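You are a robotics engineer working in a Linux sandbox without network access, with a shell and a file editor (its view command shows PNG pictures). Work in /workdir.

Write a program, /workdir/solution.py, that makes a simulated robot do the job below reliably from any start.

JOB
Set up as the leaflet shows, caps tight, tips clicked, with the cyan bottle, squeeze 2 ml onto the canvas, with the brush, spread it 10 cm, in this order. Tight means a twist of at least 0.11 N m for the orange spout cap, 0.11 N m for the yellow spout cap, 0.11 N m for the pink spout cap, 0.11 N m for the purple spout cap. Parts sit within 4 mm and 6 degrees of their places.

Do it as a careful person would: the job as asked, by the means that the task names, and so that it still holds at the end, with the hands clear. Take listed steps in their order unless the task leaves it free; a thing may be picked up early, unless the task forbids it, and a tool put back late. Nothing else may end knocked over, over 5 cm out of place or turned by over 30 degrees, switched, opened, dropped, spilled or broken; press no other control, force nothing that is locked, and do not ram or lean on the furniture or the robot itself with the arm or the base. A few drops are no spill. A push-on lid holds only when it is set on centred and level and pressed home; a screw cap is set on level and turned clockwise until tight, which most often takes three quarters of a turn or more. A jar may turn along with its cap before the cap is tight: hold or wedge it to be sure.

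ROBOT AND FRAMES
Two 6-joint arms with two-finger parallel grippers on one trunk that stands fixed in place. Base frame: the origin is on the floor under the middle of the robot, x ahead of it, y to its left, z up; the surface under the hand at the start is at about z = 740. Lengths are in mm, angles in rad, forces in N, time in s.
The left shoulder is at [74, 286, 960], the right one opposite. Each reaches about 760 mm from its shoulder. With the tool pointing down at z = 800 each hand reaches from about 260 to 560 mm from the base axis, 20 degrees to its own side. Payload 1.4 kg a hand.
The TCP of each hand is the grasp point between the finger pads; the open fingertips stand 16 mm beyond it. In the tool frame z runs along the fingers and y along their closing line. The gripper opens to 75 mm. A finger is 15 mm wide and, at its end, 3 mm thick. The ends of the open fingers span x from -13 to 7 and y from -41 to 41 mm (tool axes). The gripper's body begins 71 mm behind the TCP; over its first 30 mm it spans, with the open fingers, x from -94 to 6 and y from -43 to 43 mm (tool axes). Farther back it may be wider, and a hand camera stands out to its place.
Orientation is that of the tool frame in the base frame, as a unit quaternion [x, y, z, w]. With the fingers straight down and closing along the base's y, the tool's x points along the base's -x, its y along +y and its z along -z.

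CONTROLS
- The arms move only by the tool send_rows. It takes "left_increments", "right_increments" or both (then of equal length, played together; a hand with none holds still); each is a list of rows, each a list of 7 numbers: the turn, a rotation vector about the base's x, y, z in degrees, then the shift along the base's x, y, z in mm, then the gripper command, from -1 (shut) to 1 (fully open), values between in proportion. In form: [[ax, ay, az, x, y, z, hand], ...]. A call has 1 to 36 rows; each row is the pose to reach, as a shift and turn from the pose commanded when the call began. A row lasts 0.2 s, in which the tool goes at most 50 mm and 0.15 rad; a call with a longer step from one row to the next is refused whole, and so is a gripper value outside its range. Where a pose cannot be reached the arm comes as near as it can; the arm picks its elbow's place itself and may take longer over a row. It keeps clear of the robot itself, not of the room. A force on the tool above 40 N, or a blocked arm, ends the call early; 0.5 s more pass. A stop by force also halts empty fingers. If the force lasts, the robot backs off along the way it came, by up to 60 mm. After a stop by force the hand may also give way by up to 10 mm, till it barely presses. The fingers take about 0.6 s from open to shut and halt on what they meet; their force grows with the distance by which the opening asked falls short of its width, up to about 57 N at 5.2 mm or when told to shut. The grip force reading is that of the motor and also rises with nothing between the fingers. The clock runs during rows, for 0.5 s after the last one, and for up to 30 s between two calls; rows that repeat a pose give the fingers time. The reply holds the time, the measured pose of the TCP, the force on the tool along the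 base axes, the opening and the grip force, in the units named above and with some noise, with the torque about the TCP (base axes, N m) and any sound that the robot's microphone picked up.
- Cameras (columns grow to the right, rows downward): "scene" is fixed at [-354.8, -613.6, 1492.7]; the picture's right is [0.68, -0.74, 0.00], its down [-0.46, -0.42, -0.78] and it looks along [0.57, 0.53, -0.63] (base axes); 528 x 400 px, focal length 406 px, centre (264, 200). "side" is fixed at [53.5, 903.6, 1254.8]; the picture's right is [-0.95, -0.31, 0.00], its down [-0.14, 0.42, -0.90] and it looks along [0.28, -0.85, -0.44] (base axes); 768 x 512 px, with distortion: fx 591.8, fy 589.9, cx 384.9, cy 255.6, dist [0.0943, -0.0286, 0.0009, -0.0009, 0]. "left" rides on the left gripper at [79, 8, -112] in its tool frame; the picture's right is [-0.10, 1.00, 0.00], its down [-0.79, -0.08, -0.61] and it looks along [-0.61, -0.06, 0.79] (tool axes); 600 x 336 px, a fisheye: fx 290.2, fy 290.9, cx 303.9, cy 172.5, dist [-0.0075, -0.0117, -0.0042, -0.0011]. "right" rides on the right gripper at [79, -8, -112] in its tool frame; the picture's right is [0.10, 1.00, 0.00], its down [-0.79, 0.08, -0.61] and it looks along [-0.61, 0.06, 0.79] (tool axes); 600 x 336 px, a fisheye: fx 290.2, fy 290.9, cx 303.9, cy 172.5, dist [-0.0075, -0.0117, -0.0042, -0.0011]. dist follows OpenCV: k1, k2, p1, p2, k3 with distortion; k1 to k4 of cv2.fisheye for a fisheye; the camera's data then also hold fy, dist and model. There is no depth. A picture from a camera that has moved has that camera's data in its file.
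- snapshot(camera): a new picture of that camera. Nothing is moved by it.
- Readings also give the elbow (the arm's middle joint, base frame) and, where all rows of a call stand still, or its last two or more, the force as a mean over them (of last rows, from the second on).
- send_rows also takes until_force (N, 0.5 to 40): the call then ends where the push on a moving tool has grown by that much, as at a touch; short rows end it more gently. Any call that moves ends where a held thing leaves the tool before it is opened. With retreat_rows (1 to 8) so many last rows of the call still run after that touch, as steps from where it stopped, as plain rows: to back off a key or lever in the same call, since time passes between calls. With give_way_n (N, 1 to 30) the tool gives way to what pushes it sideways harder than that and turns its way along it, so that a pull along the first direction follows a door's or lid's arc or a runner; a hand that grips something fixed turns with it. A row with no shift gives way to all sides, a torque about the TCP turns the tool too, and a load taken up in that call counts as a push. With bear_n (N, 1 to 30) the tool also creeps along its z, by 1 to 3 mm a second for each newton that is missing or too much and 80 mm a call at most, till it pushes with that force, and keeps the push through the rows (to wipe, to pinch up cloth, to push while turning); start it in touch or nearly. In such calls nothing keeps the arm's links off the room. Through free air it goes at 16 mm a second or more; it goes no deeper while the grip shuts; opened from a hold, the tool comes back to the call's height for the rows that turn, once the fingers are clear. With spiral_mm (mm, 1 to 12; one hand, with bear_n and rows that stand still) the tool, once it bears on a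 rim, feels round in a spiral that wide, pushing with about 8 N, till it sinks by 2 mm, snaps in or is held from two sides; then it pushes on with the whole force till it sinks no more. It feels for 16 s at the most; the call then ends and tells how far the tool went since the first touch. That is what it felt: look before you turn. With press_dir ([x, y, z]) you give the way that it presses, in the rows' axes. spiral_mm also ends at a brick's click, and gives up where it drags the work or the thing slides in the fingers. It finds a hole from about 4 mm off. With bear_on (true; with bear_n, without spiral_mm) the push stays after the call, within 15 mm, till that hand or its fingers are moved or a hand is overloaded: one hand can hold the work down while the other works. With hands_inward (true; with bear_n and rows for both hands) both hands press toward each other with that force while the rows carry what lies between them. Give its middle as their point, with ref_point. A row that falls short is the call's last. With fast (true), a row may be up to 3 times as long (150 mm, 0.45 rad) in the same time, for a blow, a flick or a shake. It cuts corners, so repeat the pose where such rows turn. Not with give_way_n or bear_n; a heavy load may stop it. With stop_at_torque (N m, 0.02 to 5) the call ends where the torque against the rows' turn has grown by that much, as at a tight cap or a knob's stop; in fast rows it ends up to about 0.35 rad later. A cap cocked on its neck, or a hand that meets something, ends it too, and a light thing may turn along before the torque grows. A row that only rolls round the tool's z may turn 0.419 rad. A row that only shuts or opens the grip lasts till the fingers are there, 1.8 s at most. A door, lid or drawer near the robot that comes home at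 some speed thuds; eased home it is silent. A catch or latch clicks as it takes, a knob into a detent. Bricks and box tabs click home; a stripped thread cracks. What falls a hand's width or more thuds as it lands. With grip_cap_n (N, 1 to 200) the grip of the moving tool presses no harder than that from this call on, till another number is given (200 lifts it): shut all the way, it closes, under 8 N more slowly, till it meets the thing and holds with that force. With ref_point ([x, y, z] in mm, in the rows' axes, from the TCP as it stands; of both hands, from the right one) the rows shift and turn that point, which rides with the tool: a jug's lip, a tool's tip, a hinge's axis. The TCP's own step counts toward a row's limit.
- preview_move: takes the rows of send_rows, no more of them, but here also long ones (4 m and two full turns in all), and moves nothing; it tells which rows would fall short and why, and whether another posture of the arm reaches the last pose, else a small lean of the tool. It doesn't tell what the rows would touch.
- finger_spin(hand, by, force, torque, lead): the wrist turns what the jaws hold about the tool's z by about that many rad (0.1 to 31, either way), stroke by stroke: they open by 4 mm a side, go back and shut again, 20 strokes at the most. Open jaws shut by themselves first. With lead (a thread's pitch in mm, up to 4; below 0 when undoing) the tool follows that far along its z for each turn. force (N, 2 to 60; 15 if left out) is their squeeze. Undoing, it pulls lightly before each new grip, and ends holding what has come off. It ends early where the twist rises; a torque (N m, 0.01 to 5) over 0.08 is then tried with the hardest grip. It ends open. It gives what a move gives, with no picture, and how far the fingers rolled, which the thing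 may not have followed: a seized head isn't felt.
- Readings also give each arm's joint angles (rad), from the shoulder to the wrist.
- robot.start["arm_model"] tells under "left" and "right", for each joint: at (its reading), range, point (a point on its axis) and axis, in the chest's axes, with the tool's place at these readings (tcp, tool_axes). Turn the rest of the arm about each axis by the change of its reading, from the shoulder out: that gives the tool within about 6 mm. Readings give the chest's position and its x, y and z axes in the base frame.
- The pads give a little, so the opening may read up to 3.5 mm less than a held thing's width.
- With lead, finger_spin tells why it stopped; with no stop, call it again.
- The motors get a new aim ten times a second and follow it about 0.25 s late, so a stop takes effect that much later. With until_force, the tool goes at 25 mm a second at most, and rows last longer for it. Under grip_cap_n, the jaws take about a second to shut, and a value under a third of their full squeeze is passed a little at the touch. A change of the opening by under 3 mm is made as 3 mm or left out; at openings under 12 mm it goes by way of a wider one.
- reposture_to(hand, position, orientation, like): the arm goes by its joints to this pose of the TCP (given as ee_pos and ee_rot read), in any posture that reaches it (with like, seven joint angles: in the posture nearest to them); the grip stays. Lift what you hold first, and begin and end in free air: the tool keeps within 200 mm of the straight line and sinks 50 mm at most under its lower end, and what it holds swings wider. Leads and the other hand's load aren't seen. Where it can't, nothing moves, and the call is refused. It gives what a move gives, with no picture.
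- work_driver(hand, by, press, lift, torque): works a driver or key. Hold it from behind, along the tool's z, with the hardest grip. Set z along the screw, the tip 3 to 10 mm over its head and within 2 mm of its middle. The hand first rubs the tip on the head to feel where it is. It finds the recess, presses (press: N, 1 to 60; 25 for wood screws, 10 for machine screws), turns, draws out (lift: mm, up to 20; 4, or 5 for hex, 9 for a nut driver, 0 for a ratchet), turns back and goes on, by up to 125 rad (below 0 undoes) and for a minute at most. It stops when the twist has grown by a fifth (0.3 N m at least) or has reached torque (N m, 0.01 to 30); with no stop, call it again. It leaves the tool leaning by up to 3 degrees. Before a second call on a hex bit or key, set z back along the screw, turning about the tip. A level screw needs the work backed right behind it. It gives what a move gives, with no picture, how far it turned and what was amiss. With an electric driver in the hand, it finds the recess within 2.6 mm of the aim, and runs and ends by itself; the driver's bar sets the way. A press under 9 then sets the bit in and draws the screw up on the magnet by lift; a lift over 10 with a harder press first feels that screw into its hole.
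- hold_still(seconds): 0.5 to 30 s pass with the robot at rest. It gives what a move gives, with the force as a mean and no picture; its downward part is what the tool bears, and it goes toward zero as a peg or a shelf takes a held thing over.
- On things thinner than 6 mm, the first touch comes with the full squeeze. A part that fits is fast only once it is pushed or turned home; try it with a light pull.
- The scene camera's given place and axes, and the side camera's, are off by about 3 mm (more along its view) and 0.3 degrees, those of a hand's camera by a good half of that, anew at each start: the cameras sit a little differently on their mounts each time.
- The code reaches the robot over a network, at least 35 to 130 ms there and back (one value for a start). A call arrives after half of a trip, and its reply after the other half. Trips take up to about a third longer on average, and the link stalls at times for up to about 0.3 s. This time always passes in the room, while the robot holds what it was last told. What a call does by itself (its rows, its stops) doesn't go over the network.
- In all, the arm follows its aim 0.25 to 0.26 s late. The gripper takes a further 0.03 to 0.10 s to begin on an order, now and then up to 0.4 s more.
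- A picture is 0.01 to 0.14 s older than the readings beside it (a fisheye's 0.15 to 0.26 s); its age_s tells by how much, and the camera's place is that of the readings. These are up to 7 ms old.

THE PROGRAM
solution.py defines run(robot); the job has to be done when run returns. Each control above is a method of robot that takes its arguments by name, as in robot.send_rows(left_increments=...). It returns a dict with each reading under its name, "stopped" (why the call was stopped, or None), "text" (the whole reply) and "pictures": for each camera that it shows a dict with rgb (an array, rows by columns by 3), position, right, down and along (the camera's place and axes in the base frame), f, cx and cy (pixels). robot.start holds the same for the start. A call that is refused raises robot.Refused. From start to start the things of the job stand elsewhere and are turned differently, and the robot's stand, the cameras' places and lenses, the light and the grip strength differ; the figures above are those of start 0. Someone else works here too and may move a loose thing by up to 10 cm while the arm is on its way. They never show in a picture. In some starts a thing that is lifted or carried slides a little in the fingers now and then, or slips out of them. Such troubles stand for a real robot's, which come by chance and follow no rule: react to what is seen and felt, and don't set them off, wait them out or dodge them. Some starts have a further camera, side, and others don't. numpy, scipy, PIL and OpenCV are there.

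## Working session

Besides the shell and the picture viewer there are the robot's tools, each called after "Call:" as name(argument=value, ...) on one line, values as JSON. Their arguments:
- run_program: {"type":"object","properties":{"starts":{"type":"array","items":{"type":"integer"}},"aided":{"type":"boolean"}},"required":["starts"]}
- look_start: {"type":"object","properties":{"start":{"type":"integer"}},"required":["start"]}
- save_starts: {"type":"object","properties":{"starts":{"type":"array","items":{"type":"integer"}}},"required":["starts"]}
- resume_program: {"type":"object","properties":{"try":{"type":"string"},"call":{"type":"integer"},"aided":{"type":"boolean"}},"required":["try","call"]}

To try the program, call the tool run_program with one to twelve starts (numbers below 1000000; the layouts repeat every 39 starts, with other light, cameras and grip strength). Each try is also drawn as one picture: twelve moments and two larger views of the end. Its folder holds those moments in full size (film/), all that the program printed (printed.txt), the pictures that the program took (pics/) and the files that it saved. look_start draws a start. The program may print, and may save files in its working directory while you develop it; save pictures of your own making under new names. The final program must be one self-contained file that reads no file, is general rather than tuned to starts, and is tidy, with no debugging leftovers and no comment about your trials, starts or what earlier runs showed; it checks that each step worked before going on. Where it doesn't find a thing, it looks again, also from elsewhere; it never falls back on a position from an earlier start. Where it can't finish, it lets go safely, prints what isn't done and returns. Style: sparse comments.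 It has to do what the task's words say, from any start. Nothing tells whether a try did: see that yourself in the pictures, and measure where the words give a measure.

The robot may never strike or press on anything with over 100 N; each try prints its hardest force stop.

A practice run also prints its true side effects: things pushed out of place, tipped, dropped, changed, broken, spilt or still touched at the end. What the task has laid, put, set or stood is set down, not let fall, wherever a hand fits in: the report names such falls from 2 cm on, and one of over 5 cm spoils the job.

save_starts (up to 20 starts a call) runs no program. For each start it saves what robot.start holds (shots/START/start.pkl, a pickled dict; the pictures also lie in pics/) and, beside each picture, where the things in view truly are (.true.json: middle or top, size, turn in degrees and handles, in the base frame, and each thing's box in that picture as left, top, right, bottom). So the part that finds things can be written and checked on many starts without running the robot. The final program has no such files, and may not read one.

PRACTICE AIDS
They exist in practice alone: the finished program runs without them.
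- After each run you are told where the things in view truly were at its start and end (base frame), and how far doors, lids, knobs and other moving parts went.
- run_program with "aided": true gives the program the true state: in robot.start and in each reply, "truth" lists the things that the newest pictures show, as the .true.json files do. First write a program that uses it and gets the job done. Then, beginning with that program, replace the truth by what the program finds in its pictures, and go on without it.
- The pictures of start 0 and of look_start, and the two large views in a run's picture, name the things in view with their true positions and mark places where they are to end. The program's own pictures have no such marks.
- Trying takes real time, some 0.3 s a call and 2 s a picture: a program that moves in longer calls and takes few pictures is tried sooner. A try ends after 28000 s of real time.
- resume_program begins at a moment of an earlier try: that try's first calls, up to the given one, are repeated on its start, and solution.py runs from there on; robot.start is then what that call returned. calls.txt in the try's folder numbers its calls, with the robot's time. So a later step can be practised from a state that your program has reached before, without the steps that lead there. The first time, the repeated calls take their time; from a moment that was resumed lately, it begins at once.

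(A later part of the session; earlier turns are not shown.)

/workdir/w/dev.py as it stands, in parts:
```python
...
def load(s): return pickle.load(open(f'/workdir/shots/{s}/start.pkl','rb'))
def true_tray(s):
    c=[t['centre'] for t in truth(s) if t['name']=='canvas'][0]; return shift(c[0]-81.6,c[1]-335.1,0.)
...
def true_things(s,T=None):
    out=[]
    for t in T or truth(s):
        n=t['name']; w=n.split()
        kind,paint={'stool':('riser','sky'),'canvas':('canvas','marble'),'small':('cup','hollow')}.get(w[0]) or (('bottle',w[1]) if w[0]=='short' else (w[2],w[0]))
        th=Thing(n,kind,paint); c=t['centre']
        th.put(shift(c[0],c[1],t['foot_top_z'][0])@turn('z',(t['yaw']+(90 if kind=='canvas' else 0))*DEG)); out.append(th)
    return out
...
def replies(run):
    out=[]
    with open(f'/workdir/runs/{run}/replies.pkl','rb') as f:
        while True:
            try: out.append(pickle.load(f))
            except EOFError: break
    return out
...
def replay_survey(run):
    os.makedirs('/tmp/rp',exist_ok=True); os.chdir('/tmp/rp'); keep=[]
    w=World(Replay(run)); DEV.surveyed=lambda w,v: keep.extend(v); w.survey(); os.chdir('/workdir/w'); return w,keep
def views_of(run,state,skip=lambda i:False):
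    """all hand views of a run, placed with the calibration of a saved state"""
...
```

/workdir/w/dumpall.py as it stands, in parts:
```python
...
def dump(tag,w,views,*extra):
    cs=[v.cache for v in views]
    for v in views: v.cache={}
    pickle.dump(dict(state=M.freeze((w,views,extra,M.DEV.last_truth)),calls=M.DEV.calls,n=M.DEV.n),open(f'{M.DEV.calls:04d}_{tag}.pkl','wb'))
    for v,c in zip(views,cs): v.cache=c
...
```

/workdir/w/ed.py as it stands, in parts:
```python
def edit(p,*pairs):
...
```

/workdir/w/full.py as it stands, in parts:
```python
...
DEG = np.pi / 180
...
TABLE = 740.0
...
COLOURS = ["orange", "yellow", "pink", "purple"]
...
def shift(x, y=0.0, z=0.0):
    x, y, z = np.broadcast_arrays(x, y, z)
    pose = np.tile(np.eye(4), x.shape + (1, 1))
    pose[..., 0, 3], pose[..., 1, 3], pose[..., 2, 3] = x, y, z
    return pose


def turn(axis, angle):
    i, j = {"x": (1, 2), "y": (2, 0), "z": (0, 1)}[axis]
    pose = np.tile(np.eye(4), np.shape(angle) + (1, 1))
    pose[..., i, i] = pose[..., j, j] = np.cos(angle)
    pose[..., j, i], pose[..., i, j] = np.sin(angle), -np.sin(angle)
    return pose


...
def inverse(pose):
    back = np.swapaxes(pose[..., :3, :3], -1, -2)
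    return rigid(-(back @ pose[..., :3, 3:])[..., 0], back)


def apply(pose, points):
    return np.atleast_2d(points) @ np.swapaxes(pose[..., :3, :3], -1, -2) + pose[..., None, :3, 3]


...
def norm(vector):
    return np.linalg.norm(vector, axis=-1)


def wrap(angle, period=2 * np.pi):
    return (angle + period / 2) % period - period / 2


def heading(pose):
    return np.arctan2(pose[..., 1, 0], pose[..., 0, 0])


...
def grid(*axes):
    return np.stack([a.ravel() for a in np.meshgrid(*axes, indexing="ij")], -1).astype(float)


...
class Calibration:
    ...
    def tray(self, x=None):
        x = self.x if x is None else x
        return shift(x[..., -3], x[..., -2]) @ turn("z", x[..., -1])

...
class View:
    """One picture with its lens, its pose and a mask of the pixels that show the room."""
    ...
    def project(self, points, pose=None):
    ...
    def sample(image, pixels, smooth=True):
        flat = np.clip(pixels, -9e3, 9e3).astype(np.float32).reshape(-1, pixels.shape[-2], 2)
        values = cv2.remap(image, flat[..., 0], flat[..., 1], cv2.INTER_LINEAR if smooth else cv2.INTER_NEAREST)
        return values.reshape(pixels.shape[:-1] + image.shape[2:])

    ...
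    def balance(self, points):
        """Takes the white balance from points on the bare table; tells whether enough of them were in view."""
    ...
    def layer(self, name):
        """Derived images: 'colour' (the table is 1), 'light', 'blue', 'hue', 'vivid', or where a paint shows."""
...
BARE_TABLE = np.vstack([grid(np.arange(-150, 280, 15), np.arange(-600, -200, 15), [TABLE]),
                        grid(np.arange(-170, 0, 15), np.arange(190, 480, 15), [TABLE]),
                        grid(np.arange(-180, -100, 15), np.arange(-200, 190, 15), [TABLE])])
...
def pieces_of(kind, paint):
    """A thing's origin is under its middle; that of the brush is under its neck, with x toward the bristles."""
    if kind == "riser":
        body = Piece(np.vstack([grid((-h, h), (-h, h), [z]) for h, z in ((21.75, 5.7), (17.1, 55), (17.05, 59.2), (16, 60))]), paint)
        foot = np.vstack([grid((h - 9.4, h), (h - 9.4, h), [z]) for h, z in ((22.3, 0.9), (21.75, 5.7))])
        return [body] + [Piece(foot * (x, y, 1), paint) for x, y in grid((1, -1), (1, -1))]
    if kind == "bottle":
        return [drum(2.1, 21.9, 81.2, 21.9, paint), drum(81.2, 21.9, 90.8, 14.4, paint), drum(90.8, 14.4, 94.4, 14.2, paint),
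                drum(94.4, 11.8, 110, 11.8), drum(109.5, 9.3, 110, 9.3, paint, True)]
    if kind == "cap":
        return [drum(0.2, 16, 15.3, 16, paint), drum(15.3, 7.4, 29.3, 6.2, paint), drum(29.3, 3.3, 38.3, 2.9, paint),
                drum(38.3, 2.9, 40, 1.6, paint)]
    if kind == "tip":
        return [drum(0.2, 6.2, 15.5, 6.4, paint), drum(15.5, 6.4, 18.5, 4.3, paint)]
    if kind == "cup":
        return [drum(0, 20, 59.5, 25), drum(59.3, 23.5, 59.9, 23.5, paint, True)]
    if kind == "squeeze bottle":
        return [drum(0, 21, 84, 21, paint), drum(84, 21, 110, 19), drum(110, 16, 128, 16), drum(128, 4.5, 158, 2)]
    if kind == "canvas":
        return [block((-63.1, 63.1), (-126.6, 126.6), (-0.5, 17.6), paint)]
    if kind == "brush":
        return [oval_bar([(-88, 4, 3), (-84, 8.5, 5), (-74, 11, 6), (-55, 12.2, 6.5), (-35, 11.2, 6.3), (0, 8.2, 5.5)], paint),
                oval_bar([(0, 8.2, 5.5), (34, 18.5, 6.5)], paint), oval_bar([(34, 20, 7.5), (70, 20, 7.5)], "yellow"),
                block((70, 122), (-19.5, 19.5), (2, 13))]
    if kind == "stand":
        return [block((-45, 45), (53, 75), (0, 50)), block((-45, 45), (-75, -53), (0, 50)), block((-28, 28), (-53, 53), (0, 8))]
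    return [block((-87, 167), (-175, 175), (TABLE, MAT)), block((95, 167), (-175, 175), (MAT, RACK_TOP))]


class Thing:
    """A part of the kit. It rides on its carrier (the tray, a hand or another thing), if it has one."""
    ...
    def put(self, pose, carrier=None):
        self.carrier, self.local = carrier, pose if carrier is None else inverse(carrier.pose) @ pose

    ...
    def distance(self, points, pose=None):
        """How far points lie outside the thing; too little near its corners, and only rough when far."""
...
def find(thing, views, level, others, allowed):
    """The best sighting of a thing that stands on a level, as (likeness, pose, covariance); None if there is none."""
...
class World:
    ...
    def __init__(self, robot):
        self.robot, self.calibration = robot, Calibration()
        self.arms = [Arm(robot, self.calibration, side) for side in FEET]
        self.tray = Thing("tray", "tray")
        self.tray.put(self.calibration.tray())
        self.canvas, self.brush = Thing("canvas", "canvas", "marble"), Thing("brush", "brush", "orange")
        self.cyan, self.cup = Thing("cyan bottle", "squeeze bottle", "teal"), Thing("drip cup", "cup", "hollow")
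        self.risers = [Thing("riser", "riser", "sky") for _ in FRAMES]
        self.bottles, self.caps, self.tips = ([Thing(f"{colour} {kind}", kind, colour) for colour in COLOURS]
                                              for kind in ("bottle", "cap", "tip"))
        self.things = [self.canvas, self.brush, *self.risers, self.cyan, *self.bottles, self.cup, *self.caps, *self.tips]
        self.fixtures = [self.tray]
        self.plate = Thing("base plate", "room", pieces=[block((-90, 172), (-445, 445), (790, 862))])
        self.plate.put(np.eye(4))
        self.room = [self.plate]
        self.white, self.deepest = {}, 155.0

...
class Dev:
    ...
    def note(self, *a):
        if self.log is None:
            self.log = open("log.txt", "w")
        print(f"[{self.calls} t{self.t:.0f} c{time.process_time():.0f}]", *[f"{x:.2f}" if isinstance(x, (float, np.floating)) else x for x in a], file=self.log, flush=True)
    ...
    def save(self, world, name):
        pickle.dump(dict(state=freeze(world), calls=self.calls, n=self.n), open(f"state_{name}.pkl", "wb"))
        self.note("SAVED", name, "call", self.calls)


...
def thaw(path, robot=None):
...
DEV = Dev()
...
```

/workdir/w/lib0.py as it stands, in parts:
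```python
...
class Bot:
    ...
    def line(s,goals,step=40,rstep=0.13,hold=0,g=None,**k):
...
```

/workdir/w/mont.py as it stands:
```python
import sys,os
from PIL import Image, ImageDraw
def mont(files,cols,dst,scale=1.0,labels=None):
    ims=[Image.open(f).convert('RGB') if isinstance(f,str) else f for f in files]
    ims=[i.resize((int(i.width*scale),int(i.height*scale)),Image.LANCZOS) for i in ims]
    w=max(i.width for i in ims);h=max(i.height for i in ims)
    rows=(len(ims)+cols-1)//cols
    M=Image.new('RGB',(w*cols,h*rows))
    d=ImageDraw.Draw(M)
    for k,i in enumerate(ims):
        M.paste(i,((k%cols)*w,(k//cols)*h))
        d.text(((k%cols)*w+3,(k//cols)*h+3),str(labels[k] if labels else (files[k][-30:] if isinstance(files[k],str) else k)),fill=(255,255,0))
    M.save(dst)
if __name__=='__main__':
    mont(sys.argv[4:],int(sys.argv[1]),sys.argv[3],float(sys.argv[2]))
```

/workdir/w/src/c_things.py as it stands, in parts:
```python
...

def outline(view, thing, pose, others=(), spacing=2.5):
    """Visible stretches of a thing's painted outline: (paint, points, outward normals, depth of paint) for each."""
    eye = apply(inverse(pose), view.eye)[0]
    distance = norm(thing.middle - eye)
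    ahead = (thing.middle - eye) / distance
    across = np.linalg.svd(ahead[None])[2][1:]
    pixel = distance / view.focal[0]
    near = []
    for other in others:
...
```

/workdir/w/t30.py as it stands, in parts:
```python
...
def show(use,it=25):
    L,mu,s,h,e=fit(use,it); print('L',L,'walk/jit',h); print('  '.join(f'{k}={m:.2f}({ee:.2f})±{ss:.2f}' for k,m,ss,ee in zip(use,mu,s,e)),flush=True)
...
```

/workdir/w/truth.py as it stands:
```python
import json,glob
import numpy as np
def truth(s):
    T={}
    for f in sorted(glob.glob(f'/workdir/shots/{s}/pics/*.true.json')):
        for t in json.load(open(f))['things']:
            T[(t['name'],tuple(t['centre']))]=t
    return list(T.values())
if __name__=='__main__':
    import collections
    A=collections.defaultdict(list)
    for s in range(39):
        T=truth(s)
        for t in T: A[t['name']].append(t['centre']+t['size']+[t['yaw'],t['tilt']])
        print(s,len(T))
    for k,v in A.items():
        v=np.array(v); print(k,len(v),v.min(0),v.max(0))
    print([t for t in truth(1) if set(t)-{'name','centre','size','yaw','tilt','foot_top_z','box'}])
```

View /tmp/leaf0.png

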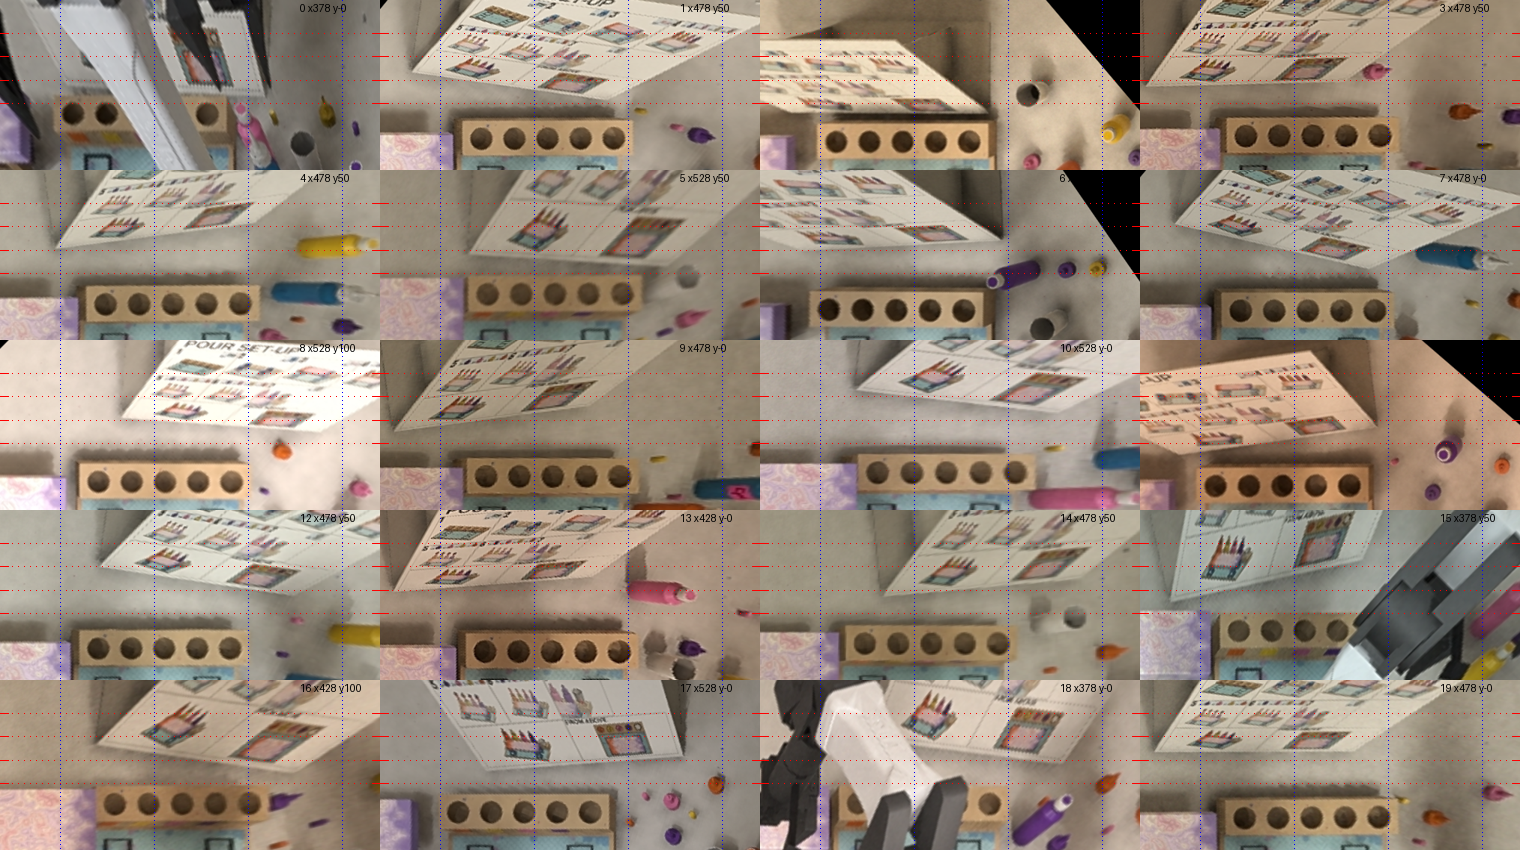

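View /tmp/leaf1.png

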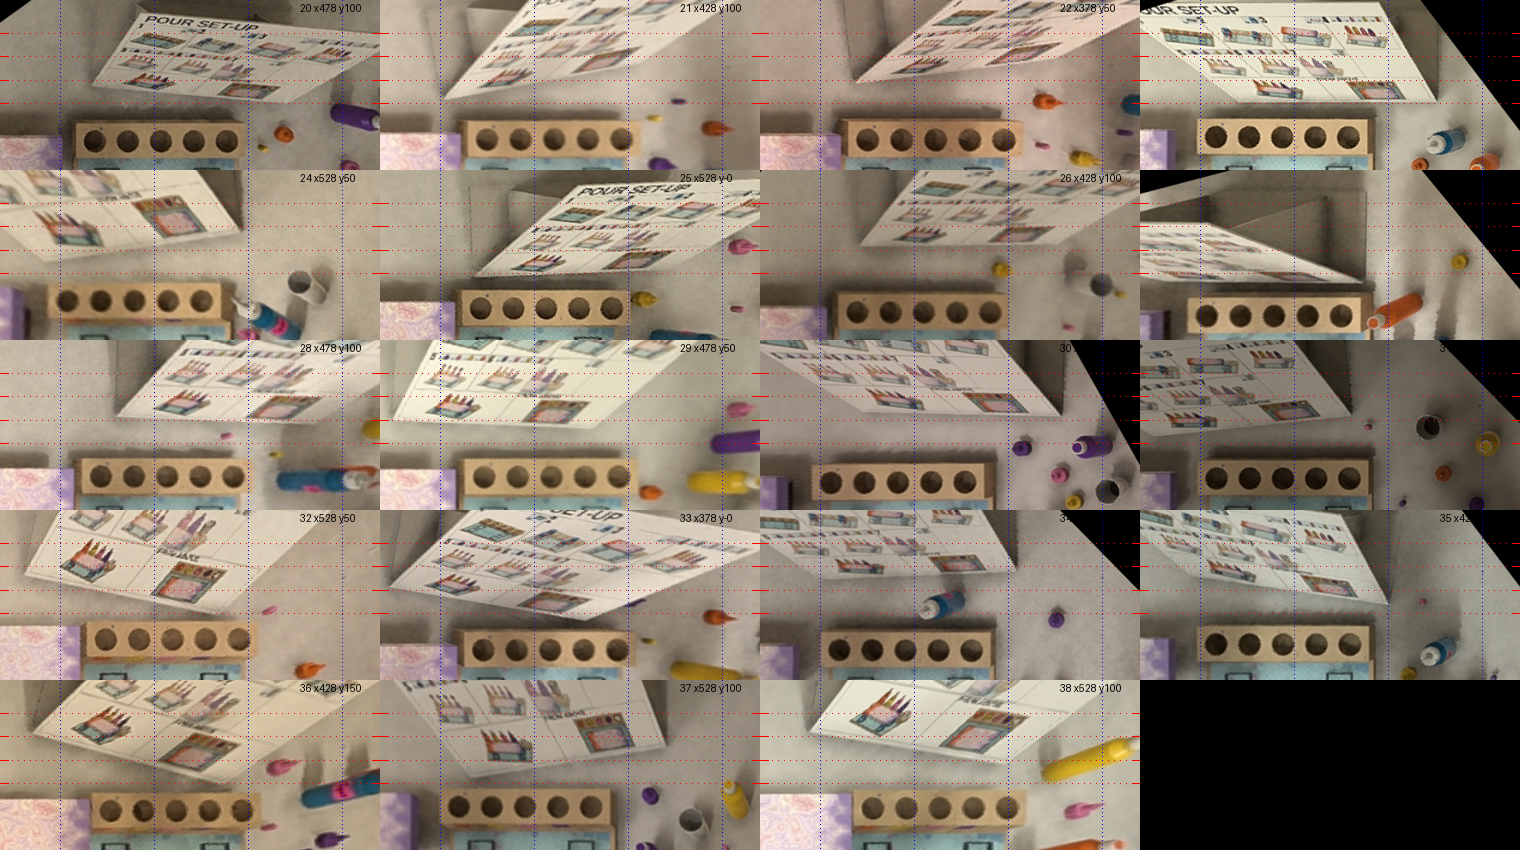

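```bash
cd /workdir/w; python - <<'E'
from dev import *
ims=[]
for s in (23,17):
    S=load(s); print(list(S['pictures'])); v=View(S['pictures']['scene']); print(v.rgb.shape,v.eye)
    ims.append(Image.fromarray(v.rgb).resize((v.rgb.shape[1]*2,v.rgb.shape[0]*2),Image.BICUBIC))
W=Image.new('RGB',(sum(i.width for i in ims),max(i.height for i in ims))); x=0
for i in ims: W.paste(i,(x,0)); x+=i.width
W.save('/tmp/a.png'); print(W.size)
E
```

```text
['scene', 'right', 'left', 'side']
(400, 528, 3) [ 723.9 -693.3 1713.7]
['scene', 'right', 'left', 'side']
(400, 528, 3) [ 294.7 -597.6 1764.1]
(2112, 800)
```

View /tmp/a.png

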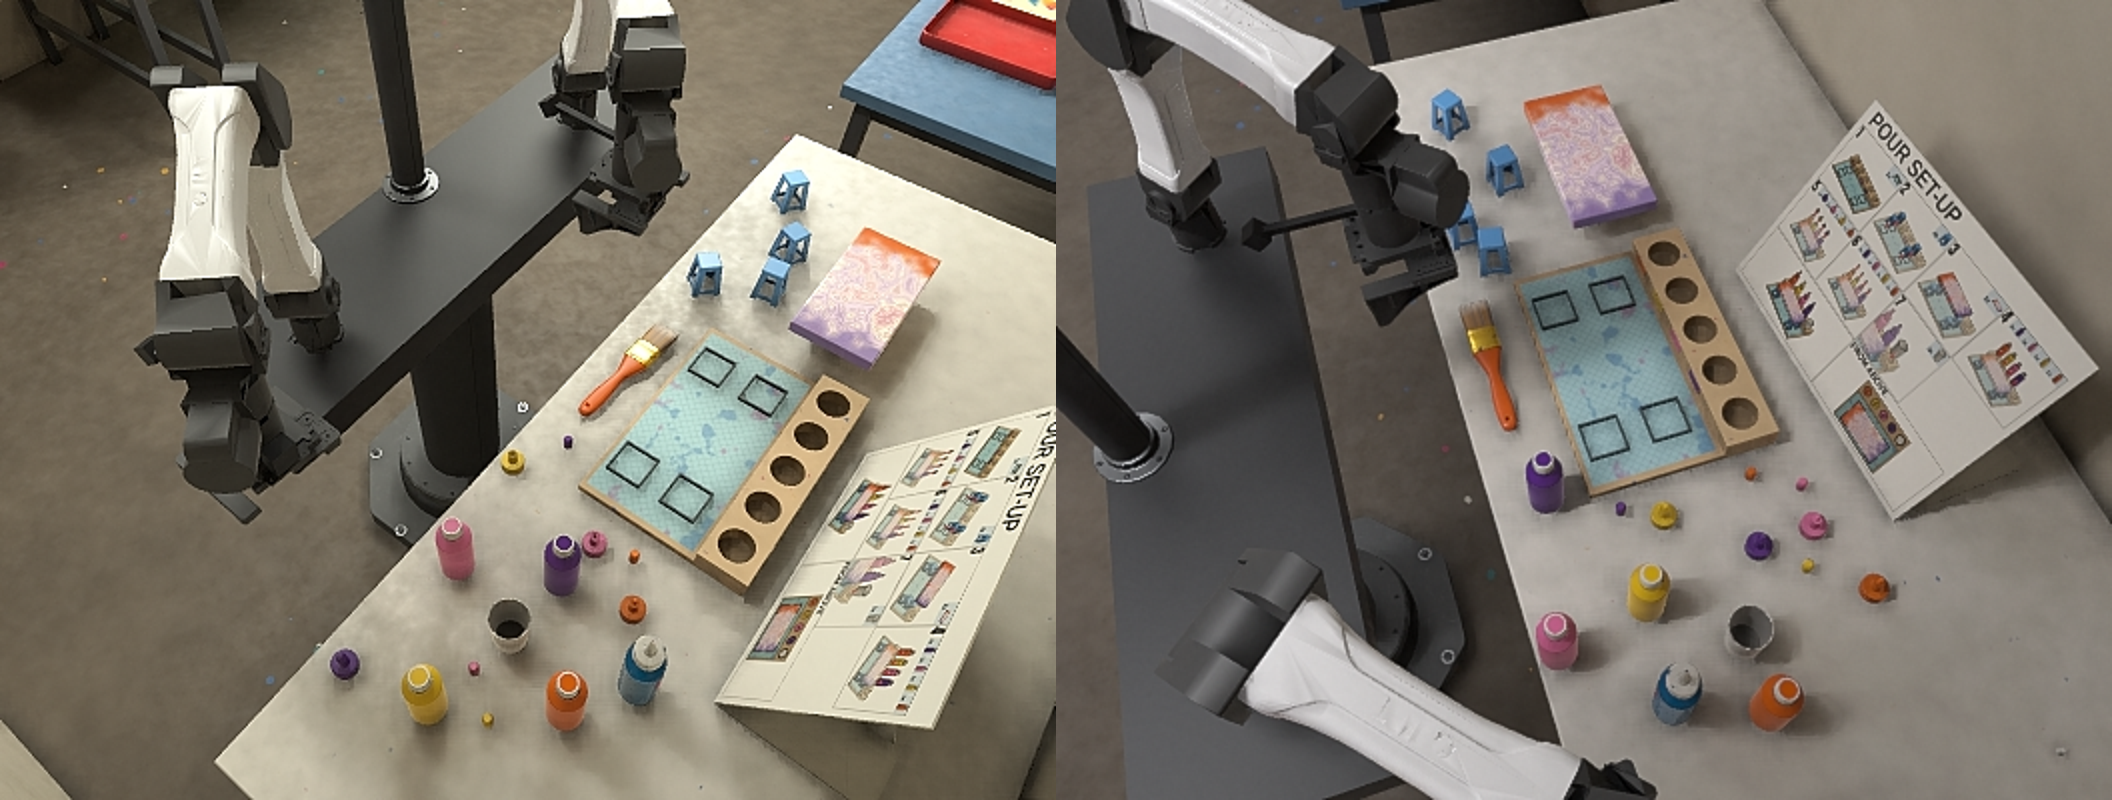

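```bash
cd /workdir/w; cat > t54.py <<'E'
from dev import *
from scipy.optimize import least_squares
S=load(17); v=View(S['pictures']['scene']); T=true_tray(17)
px=(np.array([(1737,272),(1897,518),(2098,368),(1876,100)])-(1056,0)+0.5)/2-0.5
def corners(p): return apply(T@shift(p[0],p[1],TABLE+1)@turn('z',p[2])@turn('y',p[3]),[(0,p[4]/2,0),(0,-p[4]/2,0),(0,-p[4]/2,p[5]),(0,p[4]/2,p[5])])
r=least_squares(lambda p:(v.project(corners(p))-px).ravel(),[230,-100,0,0.4,420,297]); p=r.x; print(p*(1,1,57.3,57.3,1,1),r.fun)
P=T@shift(p[0],p[1],TABLE+1)@turn('z',p[2])@turn('y',p[3])
ys=np.arange(240,-240,-0.5); zs=np.arange(330,-30,-0.5); g=grid([0],zs,ys)[:,[0,2,1]].reshape(len(zs),len(ys),3)
pix=v.project(apply(P,g.reshape(-1,3)).reshape(g.shape))
im=Image.fromarray(v.sample(np.ascontiguousarray(v.rgb),pix)); d=ImageDraw.Draw(im)
for y in range(-200,201,50): d.line(((240-y)*2,700,(240-y)*2,720),fill='red'); d.text(((240-y)*2+2,705),str(y),fill='red')
for z in range(0,301,50): d.line((0,(330-z)*2,20,(330-z)*2),fill='red'); d.text((2,(330-z)*2+2),str(z),fill='red')
im.save('/tmp/a.png')
E
python t54.py
```

```text
[ 245.79 -109.05    4.66   29.14  417.28  299.28] [ 0.42 -0.45 -0.28  0.53  0.18 -0.47 -0.3   0.42]
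```

View /tmp/a.png

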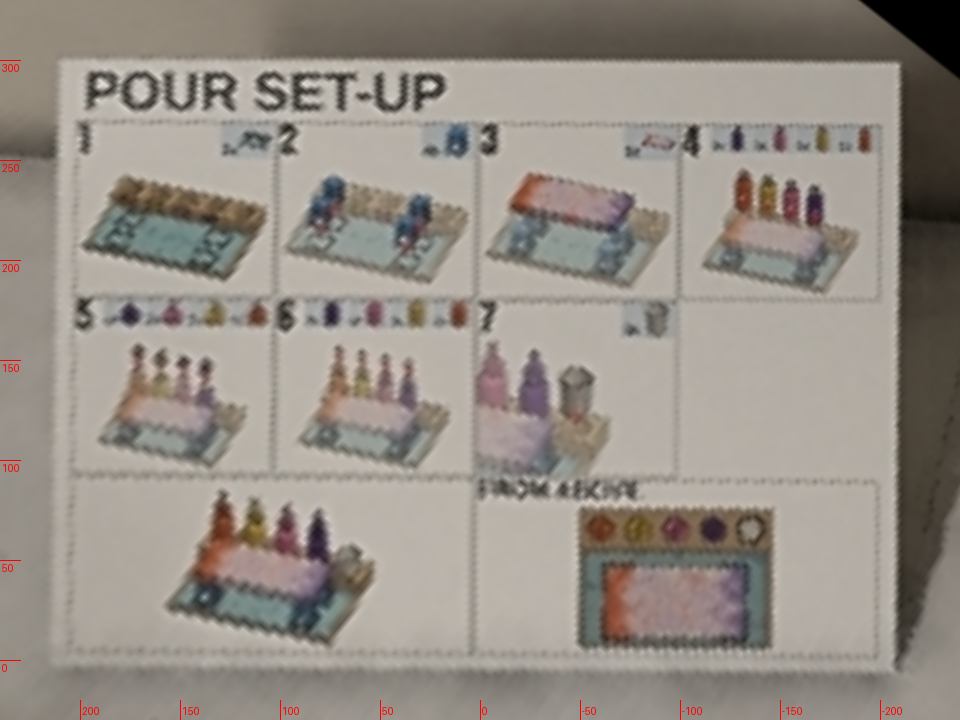

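```bash
cd /workdir/w; cat > t55.py <<'E'
from dev import *
LEAFLET_LEAN = 30 * DEG
# The leaflet's pictures: place along its foot and up its face, half width and half height.
PRINTS = np.array([(150, 216, 40, 22), (50, 216, 40, 22), (-50, 218, 40, 24), (-150, 213, 32, 27), (152, 125, 32, 27),
                   (52, 125, 32, 27), (105, 44, 46, 34), (-98, 42, 52, 38), (105, 283, 100, 10)], float)


def find_leaflet(views, tray):
    """The pose of the middle of the leaflet's foot, by the ink of its pictures, and how well that fits."""
    ring = np.exp(1j * np.arange(12) * np.pi / 6)
    y, z = (PRINTS[:, None, k] + PRINTS[:, None, k + 2] * np.r_[0.65 * part, 1.3 * part] for k, part in enumerate((ring.real, ring.imag)))
    points = apply(turn("y", LEAFLET_LEAN), np.c_[0 * y.ravel(), y.ravel(), z.ravel()])
    papers = [np.log(view.layer("colour").min(2) + 0.05) for view in views]

    def score(places):
        poses = tray @ shift(places[:, 0], places[:, 1], TABLE) @ turn("z", places[:, 2] * DEG)
        total, count = 0.0, 30.0
        for view, paper in zip(views, papers):
            pixels = view.project(apply(poses, points))
            inner, outer = np.split(view.sample(paper, pixels).reshape(len(poses), -1, 24), 2, -1)
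            shown = np.minimum(*np.split(view.sample(view.clear, pixels, False).reshape(len(poses), -1, 24), 2, -1))
            total, count = total + (np.clip((outer - inner) / 0.25, -1, 1) * shown).sum((1, 2)), count + shown.sum((1, 2))
        return total / count

    places = grid(np.arange(170, 331, 10), np.arange(-220, 181, 10), np.arange(-12, 13, 4))
    s=score(places); best = places[s.argmax()]; far=norm((places-best)[:,:2])>50
    places = best + grid(np.arange(-12, 13, 3), np.arange(-9, 10, 3), np.arange(-4, 5))
    scores = score(places)
    return places[scores.argmax()], scores.max(), s[far].max()

if __name__=='__main__':
    ims=[]
    for s in range(39):
        S=load(s); v=View(S['pictures']['scene']); T=true_tray(s); t=time.time()
        p,sc,s2=find_leaflet([v],T); print(s,p,'%.2f %.2f'%(sc,s2),'%.1fs'%(time.time()-t),end=' | ' if s%3<2 else '\n')
        P=T@shift(p[0],p[1],TABLE)@turn('z',p[2]*DEG)@turn('y',LEAFLET_LEAN)
        ys=np.arange(250,-250,-2.5); zs=np.arange(330,-40,-2.5); g=grid([0],zs,ys)[:,[0,2,1]].reshape(len(zs),len(ys),3)
        im=Image.fromarray(v.sample(np.ascontiguousarray(v.rgb),v.project(apply(P,g.reshape(-1,3)).reshape(g.shape)))); d=ImageDraw.Draw(im)
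        d.rectangle((16,13,184,132),outline='red'); d.text((170,0),str(s),fill='blue'); ims.append(im)
    W=Image.new('RGB',(200*8,148*5))
    for i,im in enumerate(ims): W.paste(im,(200*(i%8),148*(i//8)))
    W.save('/tmp/a.png')
E
python t55.py
```

```text
0 [270.  17.   2.] 0.26 0.23 0.3s | 1 [237.  53.  -8.] 0.66 0.33 0.3s | 2 [180.  56.  -1.] 0.61 0.30 0.3s
3 [243. 107.   1.] 0.65 0.28 0.3s | 4 [283.  -3.   7.] 0.66 0.36 0.3s | 5 [233. -76.  -4.] 0.66 0.34 0.3s
6 [260.  29.   2.] 0.65 0.24 0.3s | 7 [260.  49. -13.] 0.64 0.33 0.2s | 8 [ 240. -137.   -4.] 0.60 0.30 0.3s
9 [253.  94.   7.] 0.66 0.31 0.3s | 10 [290. -84.  -7.] 0.68 0.38 0.3s | 11 [207.  39.   7.] 0.65 0.30 0.2s
12 [270. -91.  -9.] 0.66 0.33 0.3s | 13 [263.  94.   4.] 0.66 0.28 0.2s | 14 [ 257. -141.    5.] 0.67 0.35 0.4s
15 [270.  63.  11.] 0.69 0.34 0.4s | 16 [257. -91.  -9.] 0.66 0.36 0.3s | 17 [ 246. -106.    6.] 0.67 0.33 0.3s
18 [ 273. -107.   -8.] 0.66 0.34 0.3s | 19 [270.  86.   0.] 0.64 0.30 0.3s | 20 [220. -74.  -5.] 0.68 0.29 0.3s
21 [247. -14.  10.] 0.65 0.30 0.2s | 22 [270. -87.   7.] 0.66 0.28 0.2s | 23 [203. -91.   0.] 0.69 0.30 0.2s
24 [260.  27.   9.] 0.68 0.30 0.3s | 25 [200. -77.   2.] 0.67 0.30 0.2s | 26 [263. -99.   1.] 0.66 0.33 0.3s
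27 [183.  59.   0.] 0.61 0.29 0.2s | 28 [ 250. -130.   -2.] 0.68 0.35 0.4s | 29 [243.  87.  -3.] 0.63 0.30 0.3s
30 [ 263. -101.   -1.] 0.70 0.33 0.2s | 31 [237.  90.   5.] 0.71 0.31 0.2s | 32 [240.  76. -13.] 0.66 0.31 0.3s
33 [223.  93.  -9.] 0.63 0.24 0.2s | 34 [280.  -6.   2.] 0.68 0.29 0.3s | 35 [250.  10.  -8.] 0.70 0.25 0.4s
36 [253.  59. -15.] 0.67 0.34 0.2s | 37 [244. -67.   7.] 0.69 0.38 0.3s | 38 [277.  16. -11.] 0.68 0.33 0.3s
```

View /tmp/a.png

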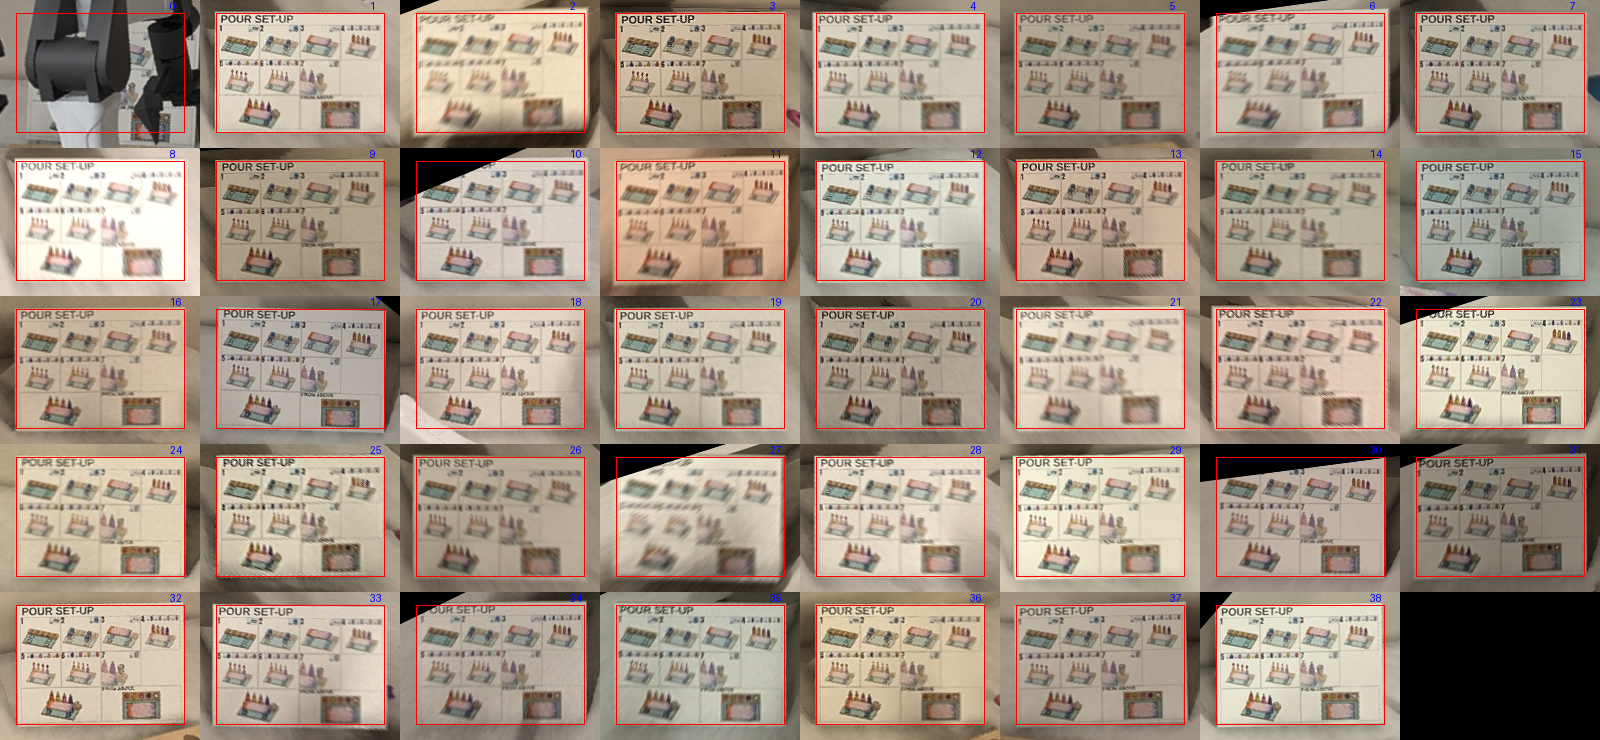

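```bash
cd /workdir/w; cat /tmp/d1.txt /tmp/d2.txt; ls /tmp/dump; ls -d ../runs/*/state_survey.pkl | sed 's/..\/runs\///; s/\/state.*//' | tr '\n' ' '; cat > t56.py <<'E'
from t55 import *
import sys
for run in sys.argv[1:]:
    s=int(run.split('start')[1])
    w,V=replay_survey(run); T=w.tray.pose; t=time.time()
    a=find_leaflet(V,T); t=time.time()-t; sc=View(w.robot.start['pictures']['scene'])
    print(run,'hands',a[0],'%.2f %.2f'%a[1:],'%.1fs'%t,'scene',find_leaflet([sc],T)[:2],'all',find_leaflet(V+[sc],T))
E
```

```text
volume 2.62 reach 122
volume 2.59 reach 128
GAVE UP orange tip the orange tip has been moved
volume 3.27 reach 122
GAVE UP riser 3 the fingers missed the riser
GAVE UP riser 4 the riser was not found
GAVE UP canvas no free way for the arm
volume 0.00 reach 0
GAVE UP pink bottle the pink bottle cannot be reached
GAVE UP pink cap the pink cap cannot be reached
GAVE UP purple tip the fingers missed the purple tip
CRASH squeezing the paint
volume 0.00 reach 0
GAVE UP yellow tip the yellow tip cannot be reached
volume 2.71 reach 117
025_start13
025_start14
025_start17
025_start18
025_start20
025_start21
025_start22
025_start26
007_start0 008_start1 008_start10 008_start11 008_start12 008_start2 008_start3 008_start4 008_start5 008_start6 008_start7 008_start8 008_start9 021_start0 021_start1 021_start2 021_start27 021_start5 021_start6 022_start0 022_start1 022_start15 022_start27 022_start35 022_start6 023_start1 023_start15 023_start23 023_start27 023_start5 023_start6 024_start0 024_start1 024_start10 024_start15 024_start2 024_start23 024_start27 024_start3 024_start35 024_start36 024_start5 024_start6 025_start13 025_start14 025_start16 025_start17 025_start18 025_start19 025_start20 025_start21 025_start22 025_start24 025_start25 025_start26 
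```

```bash
cd /workdir/w; cat > mkdb.py <<'E'
from t55 import *
DB={}
for s in range(39):
    S=load(s); T=true_tray(s); V=[View(S['pictures'][c]) for c in ('scene','side') if c in S['pictures']]
    for v in V: v.balance(apply(T,BARE_TABLE))
    d=dict(tray=T[:2,3],leaflet=find_leaflet(V,T)[0],things={})
    runs=sorted(glob.glob(f'/workdir/runs/*_start{s}/state_survey.pkl'))
    known=[]
    if runs:
        w=thaw(runs[-1]); k=0
        for t in w.things:
            if t.local is None or t.lost: continue
            name=t.name
            if t.kind=='riser': k+=1; name=f'riser {k}'
            P=inverse(w.tray.pose)@t.pose; d['things'][name]=(P[0,3],P[1,3],heading(P))
    k=0
    TT=true_things(s)
    for t in TT:
        name={'riser':f'riser {k+1}','cup':'drip cup','canvas':'canvas'}.get(t.kind,f'{t.paint} {t.kind}'); k+=t.kind=='riser'
        if name not in d['things'] or (t.kind!='riser' and norm(np.array(d['things'][name][:2])-(inverse(T)@t.pose)[:2,3])>15):
            P=inverse(T)@t.pose; d['things'][name]=(P[0,3],P[1,3],wrap(heading(P),np.pi) if t.kind=='canvas' else heading(P))
    tray=Thing('tray','tray'); tray.put(T); known=[tray]+TT
    def allowed(p):
        x,y,_=apply(inverse(T),p)[0]; return -215<x<330 and -680<y<600 and not(-80<x<175 and abs(y)<170) and all(o.distance(p[None]+(0,0,8))[0]>4 for o in known)
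    for t in [Thing('brush','brush','orange'),Thing('cyan bottle','squeeze bottle','teal'),Thing('drip cup','cup','hollow')]+[Thing(c+' '+k,k,c) for k in('bottle','cap','tip') for c in COLOURS]:
        if t.name in d['things']: continue
        r=find(t,V,TABLE,known,allowed)
        if r is None or r[0]<0.3: print(s,'MISSING',t.name,r and r[0]); continue
        t.put(r[1]); known.append(t); P=inverse(T)@r[1]; d['things'][t.name]=(P[0,3],P[1,3],heading(P))
    DB[s]=d
    far=sorted([(norm(T[:2,3]+v[:2]-(60,-300)),n) for n,v in d['things'].items() if v[1]<100 and 'riser' not in n])[::-1]
    print(s,T[:2,3].round(),len(d['things']),' '.join(f'{n}:{x:.0f}' for x,n in far if x>640),flush=True)
pickle.dump(DB,open('db.pkl','wb'))
E
python mkdb.py
```

```text
0 [378.  -0.] 20 
1 [478.  50.] 20 
2 [528. 100.] 20 drip cup:708
3 [478.  50.] 20 pink cap:707
4 [478.  50.] 20 yellow bottle:664
5 [528.  50.] 20 
6 [428.  -0.] 20 
7 [478.  -0.] 20 cyan bottle:661
8 [528. 100.] 20 orange cap:670
9 [478.  -0.] 20 
10 [528.  -0.] 20 yellow tip:651
11 [428.  50.] 20 
12 [478.  50.] 20 
13 [428.  -0.] 20 
14 [478.  50.] 20 
15 [378.  50.] 20 
16 [428. 100.] 20 
17 [528.  -0.] 20 orange cap:671 pink tip:644
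18 MISSING cyan bottle -0.02276126931353313
18 [378.  -0.] 19 
19 [478.  -0.] 20 
20 [478. 100.] 20 
21 [428. 100.] 20 
22 MISSING purple cap None
22 [378.  50.] 19 
23 [528. -50.] 20 
24 [528.  50.] 20 
25 [528.  -0.] 20 pink cap:739 orange bottle:643
26 [428. 100.] 20 
27 [378. 100.] 20 
28 MISSING brush None
28 MISSING cyan bottle None
28 MISSING purple cap None
28 [478. 100.] 17 pink tip:682 yellow bottle:653
29 MISSING brush None
29 MISSING cyan bottle None
29 MISSING purple cap None
29 MISSING purple tip None
29 [478.  50.] 16 pink cap:690
30 MISSING brush None
30 MISSING cyan bottle None
30 MISSING purple cap None
30 MISSING purple tip None
30 [528.  -0.] 16 purple bottle:676
31 MISSING brush None
31 MISSING cyan bottle None
31 MISSING purple cap None
31 MISSING purple tip None
31 [478.  50.] 16 pink tip:677 drip cup:655
32 MISSING brush None
32 MISSING cyan bottle None
32 MISSING pink tip None
32 MISSING purple tip None
32 [528.  50.] 16 
33 MISSING brush None
33 MISSING purple cap None
33 MISSING purple tip None
33 [378.  -0.] 17 
34 MISSING brush None
34 MISSING cyan bottle None
34 MISSING purple cap None
34 MISSING purple tip None
34 [478.  50.] 16 
35 MISSING purple tip None
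35 [428. -50.] 19 
36 [428. 150.] 20 
37 MISSING brush None
37 MISSING cyan bottle None
37 MISSING purple cap None
37 MISSING purple tip None
37 [528. 100.] 16 
38 MISSING brush None
38 MISSING cyan bottle None
38 MISSING purple cap None
38 MISSING purple tip None
38 [528. 100.] 16 yellow bottle:698
```

```bash
cd /workdir/w; cat ed.py; python - <<'E'
from ed import edit
edit('src/c_things.py',
("def outline(view, thing, pose, others=(), spacing=2.5):","def outline(view, thing, pose, others=(), spacing=2.5):"))
open('src/c_things.py','a').write('''

# The leaflet's pictures: place along its foot and up its face, half width and half height.
PRINTS = np.array([(150, 216, 40, 22), (50, 216, 40, 22), (-50, 218, 40, 24), (-150, 213, 32, 27), (152, 125, 32, 27),
                   (52, 125, 32, 27), (105, 44, 46, 34), (-98, 42, 52, 38), (105, 283, 100, 10)], float)


def find_leaflet(views, tray):
    """The pose of the middle of the leaflet's foot, from the ink of its pictures; None if they do not show."""
    ring = np.exp(1j * np.arange(12) * np.pi / 6)
    y, z = (PRINTS[:, None, k] + PRINTS[:, None, k + 2] * np.r_[0.65 * part, 1.3 * part]
            for k, part in enumerate((ring.real, ring.imag)))
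    points = apply(turn("y", 30 * DEG), np.c_[0 * y.ravel(), y.ravel(), z.ravel()])
    papers = [np.log(view.layer("colour").min(2) + 0.05) for view in views]
    best = np.array([250.0, -20.0, 0.0])
    for counts, strides in ((8, 20, 4), (10, 10, 4)), ((4, 3, 4), (3, 3, 1)):
        places = best + grid(*(np.arange(-count, count + 1) for count in counts)) * strides
        poses = tray @ shift(places[:, 0], places[:, 1], TABLE) @ turn("z", places[:, 2] * DEG)
        total, count = 0.0, 40.0
        for view, paper in zip(views, papers):
            pixels = view.project(apply(poses, points))
            inner, outer = np.split(view.sample(paper, pixels).reshape(len(poses), -1, 24), 2, -1)
            shown = np.minimum(*np.split(view.sample(view.clear, pixels, False).reshape(len(poses), -1, 24), 2, -1))
            total, count = total + (np.clip((outer - inner) / 0.25, -1, 1) * shown).sum((1, 2)), count + shown.sum((1, 2))
        index = (total / count).argmax()
        best = places[index]
    DEV.note("leaflet", best, (total / count)[index])  # dev
    return poses[index] if (total / count)[index] > 0.4 else None
''')
E
cat > t56.py <<'E'
from dev import *
import sys
for run in sys.argv[1:]:
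    s=int(run.split('start')[1])
    w,V=views_of(run,run+'/state_survey.pkl',lambda i:i>27); T=w.tray.pose; t=time.time()
    DEV.note=lambda *a:print(*a[1:],end=' | ')
    print(run,len(V),end=' hands ');find_leaflet(V,T); print('%.1fs'%(time.time()-t),end=' '); sc=View(replies(run)[0][2]['pictures']['scene'])
    print('scene',end=' '); find_leaflet([sc],T); print('all',end=' '); find_leaflet(V+[sc],T); print()
E
python t56.py 024_start0 024_start2 024_start27 025_start13 025_start18 025_start25 024_start10 024_start23
```

```text
def edit(p,*pairs):
    p='/workdir/w/src/'+p if '/' not in p else p
    s=open(p).read()
    for pair in pairs:
        if len(pair)==2:
            a,b=pair; assert a in s,(p,a); s=s.replace(a,b)
        else:
            a,e,b=pair; i=s.index(a); j=s.index(e,i) if e else len(s); s=s[:i]+b+s[j:]
    open(p,'w').write(s)
024_start0 11 hands [217. -26.  -4.] 0.8004500029102856 | 2.8s scene [264.  87. -16.] 0.2628648603284681 | all [217. -26.  -4.] 0.6641603085658979 | 
024_start2 11 hands [190.  53.   1.] 0.675974760775708 | 3.6s scene [183.  59.   0.] 0.59975258079735 | all [183.  53.   0.] 0.6545212624289772 | 
024_start27 11 hands [190.  59.  -1.] 0.7860145029395518 | 3.0s scene [193.  59.   0.] 0.548231474110778 | all [193.  56.   0.] 0.7598020623758884 | 
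025_start13 11 hands [264. 107.   3.] 0.7832546190283765 | 2.8s scene [257.  89.   4.] 0.5975809870539485 | all [260.  91.   5.] 0.6274788259345795 | 
025_start18 11 hands [ 264. -104.   -8.] 0.7916134643554688 | 2.7s scene [ 267. -114.   -9.] 0.6077994784793338 | all [ 263. -107.   -8.] 0.7826999454047736 | 
025_start25 11 hands [203. -80.   1.] 0.7410441630595439 | 2.8s scene [210. -87.   2.] 0.622479722306535 | all [207. -81.   2.] 0.724146578831098 | 
024_start10 11 hands [283. -60.  -8.] 0.7379844551655783 | 3.4s scene [297. -93.  -7.] 0.6339463282675639 | all [286. -63.  -7.] 0.5797888806690473 | 
024_start23 11 hands [203. -94.   0.] 0.7448206865405202 | 3.4s scene [213. -94.   0.] 0.6484285990397135 | all [210. -97.   0.] 0.6891045894018665 | 
```

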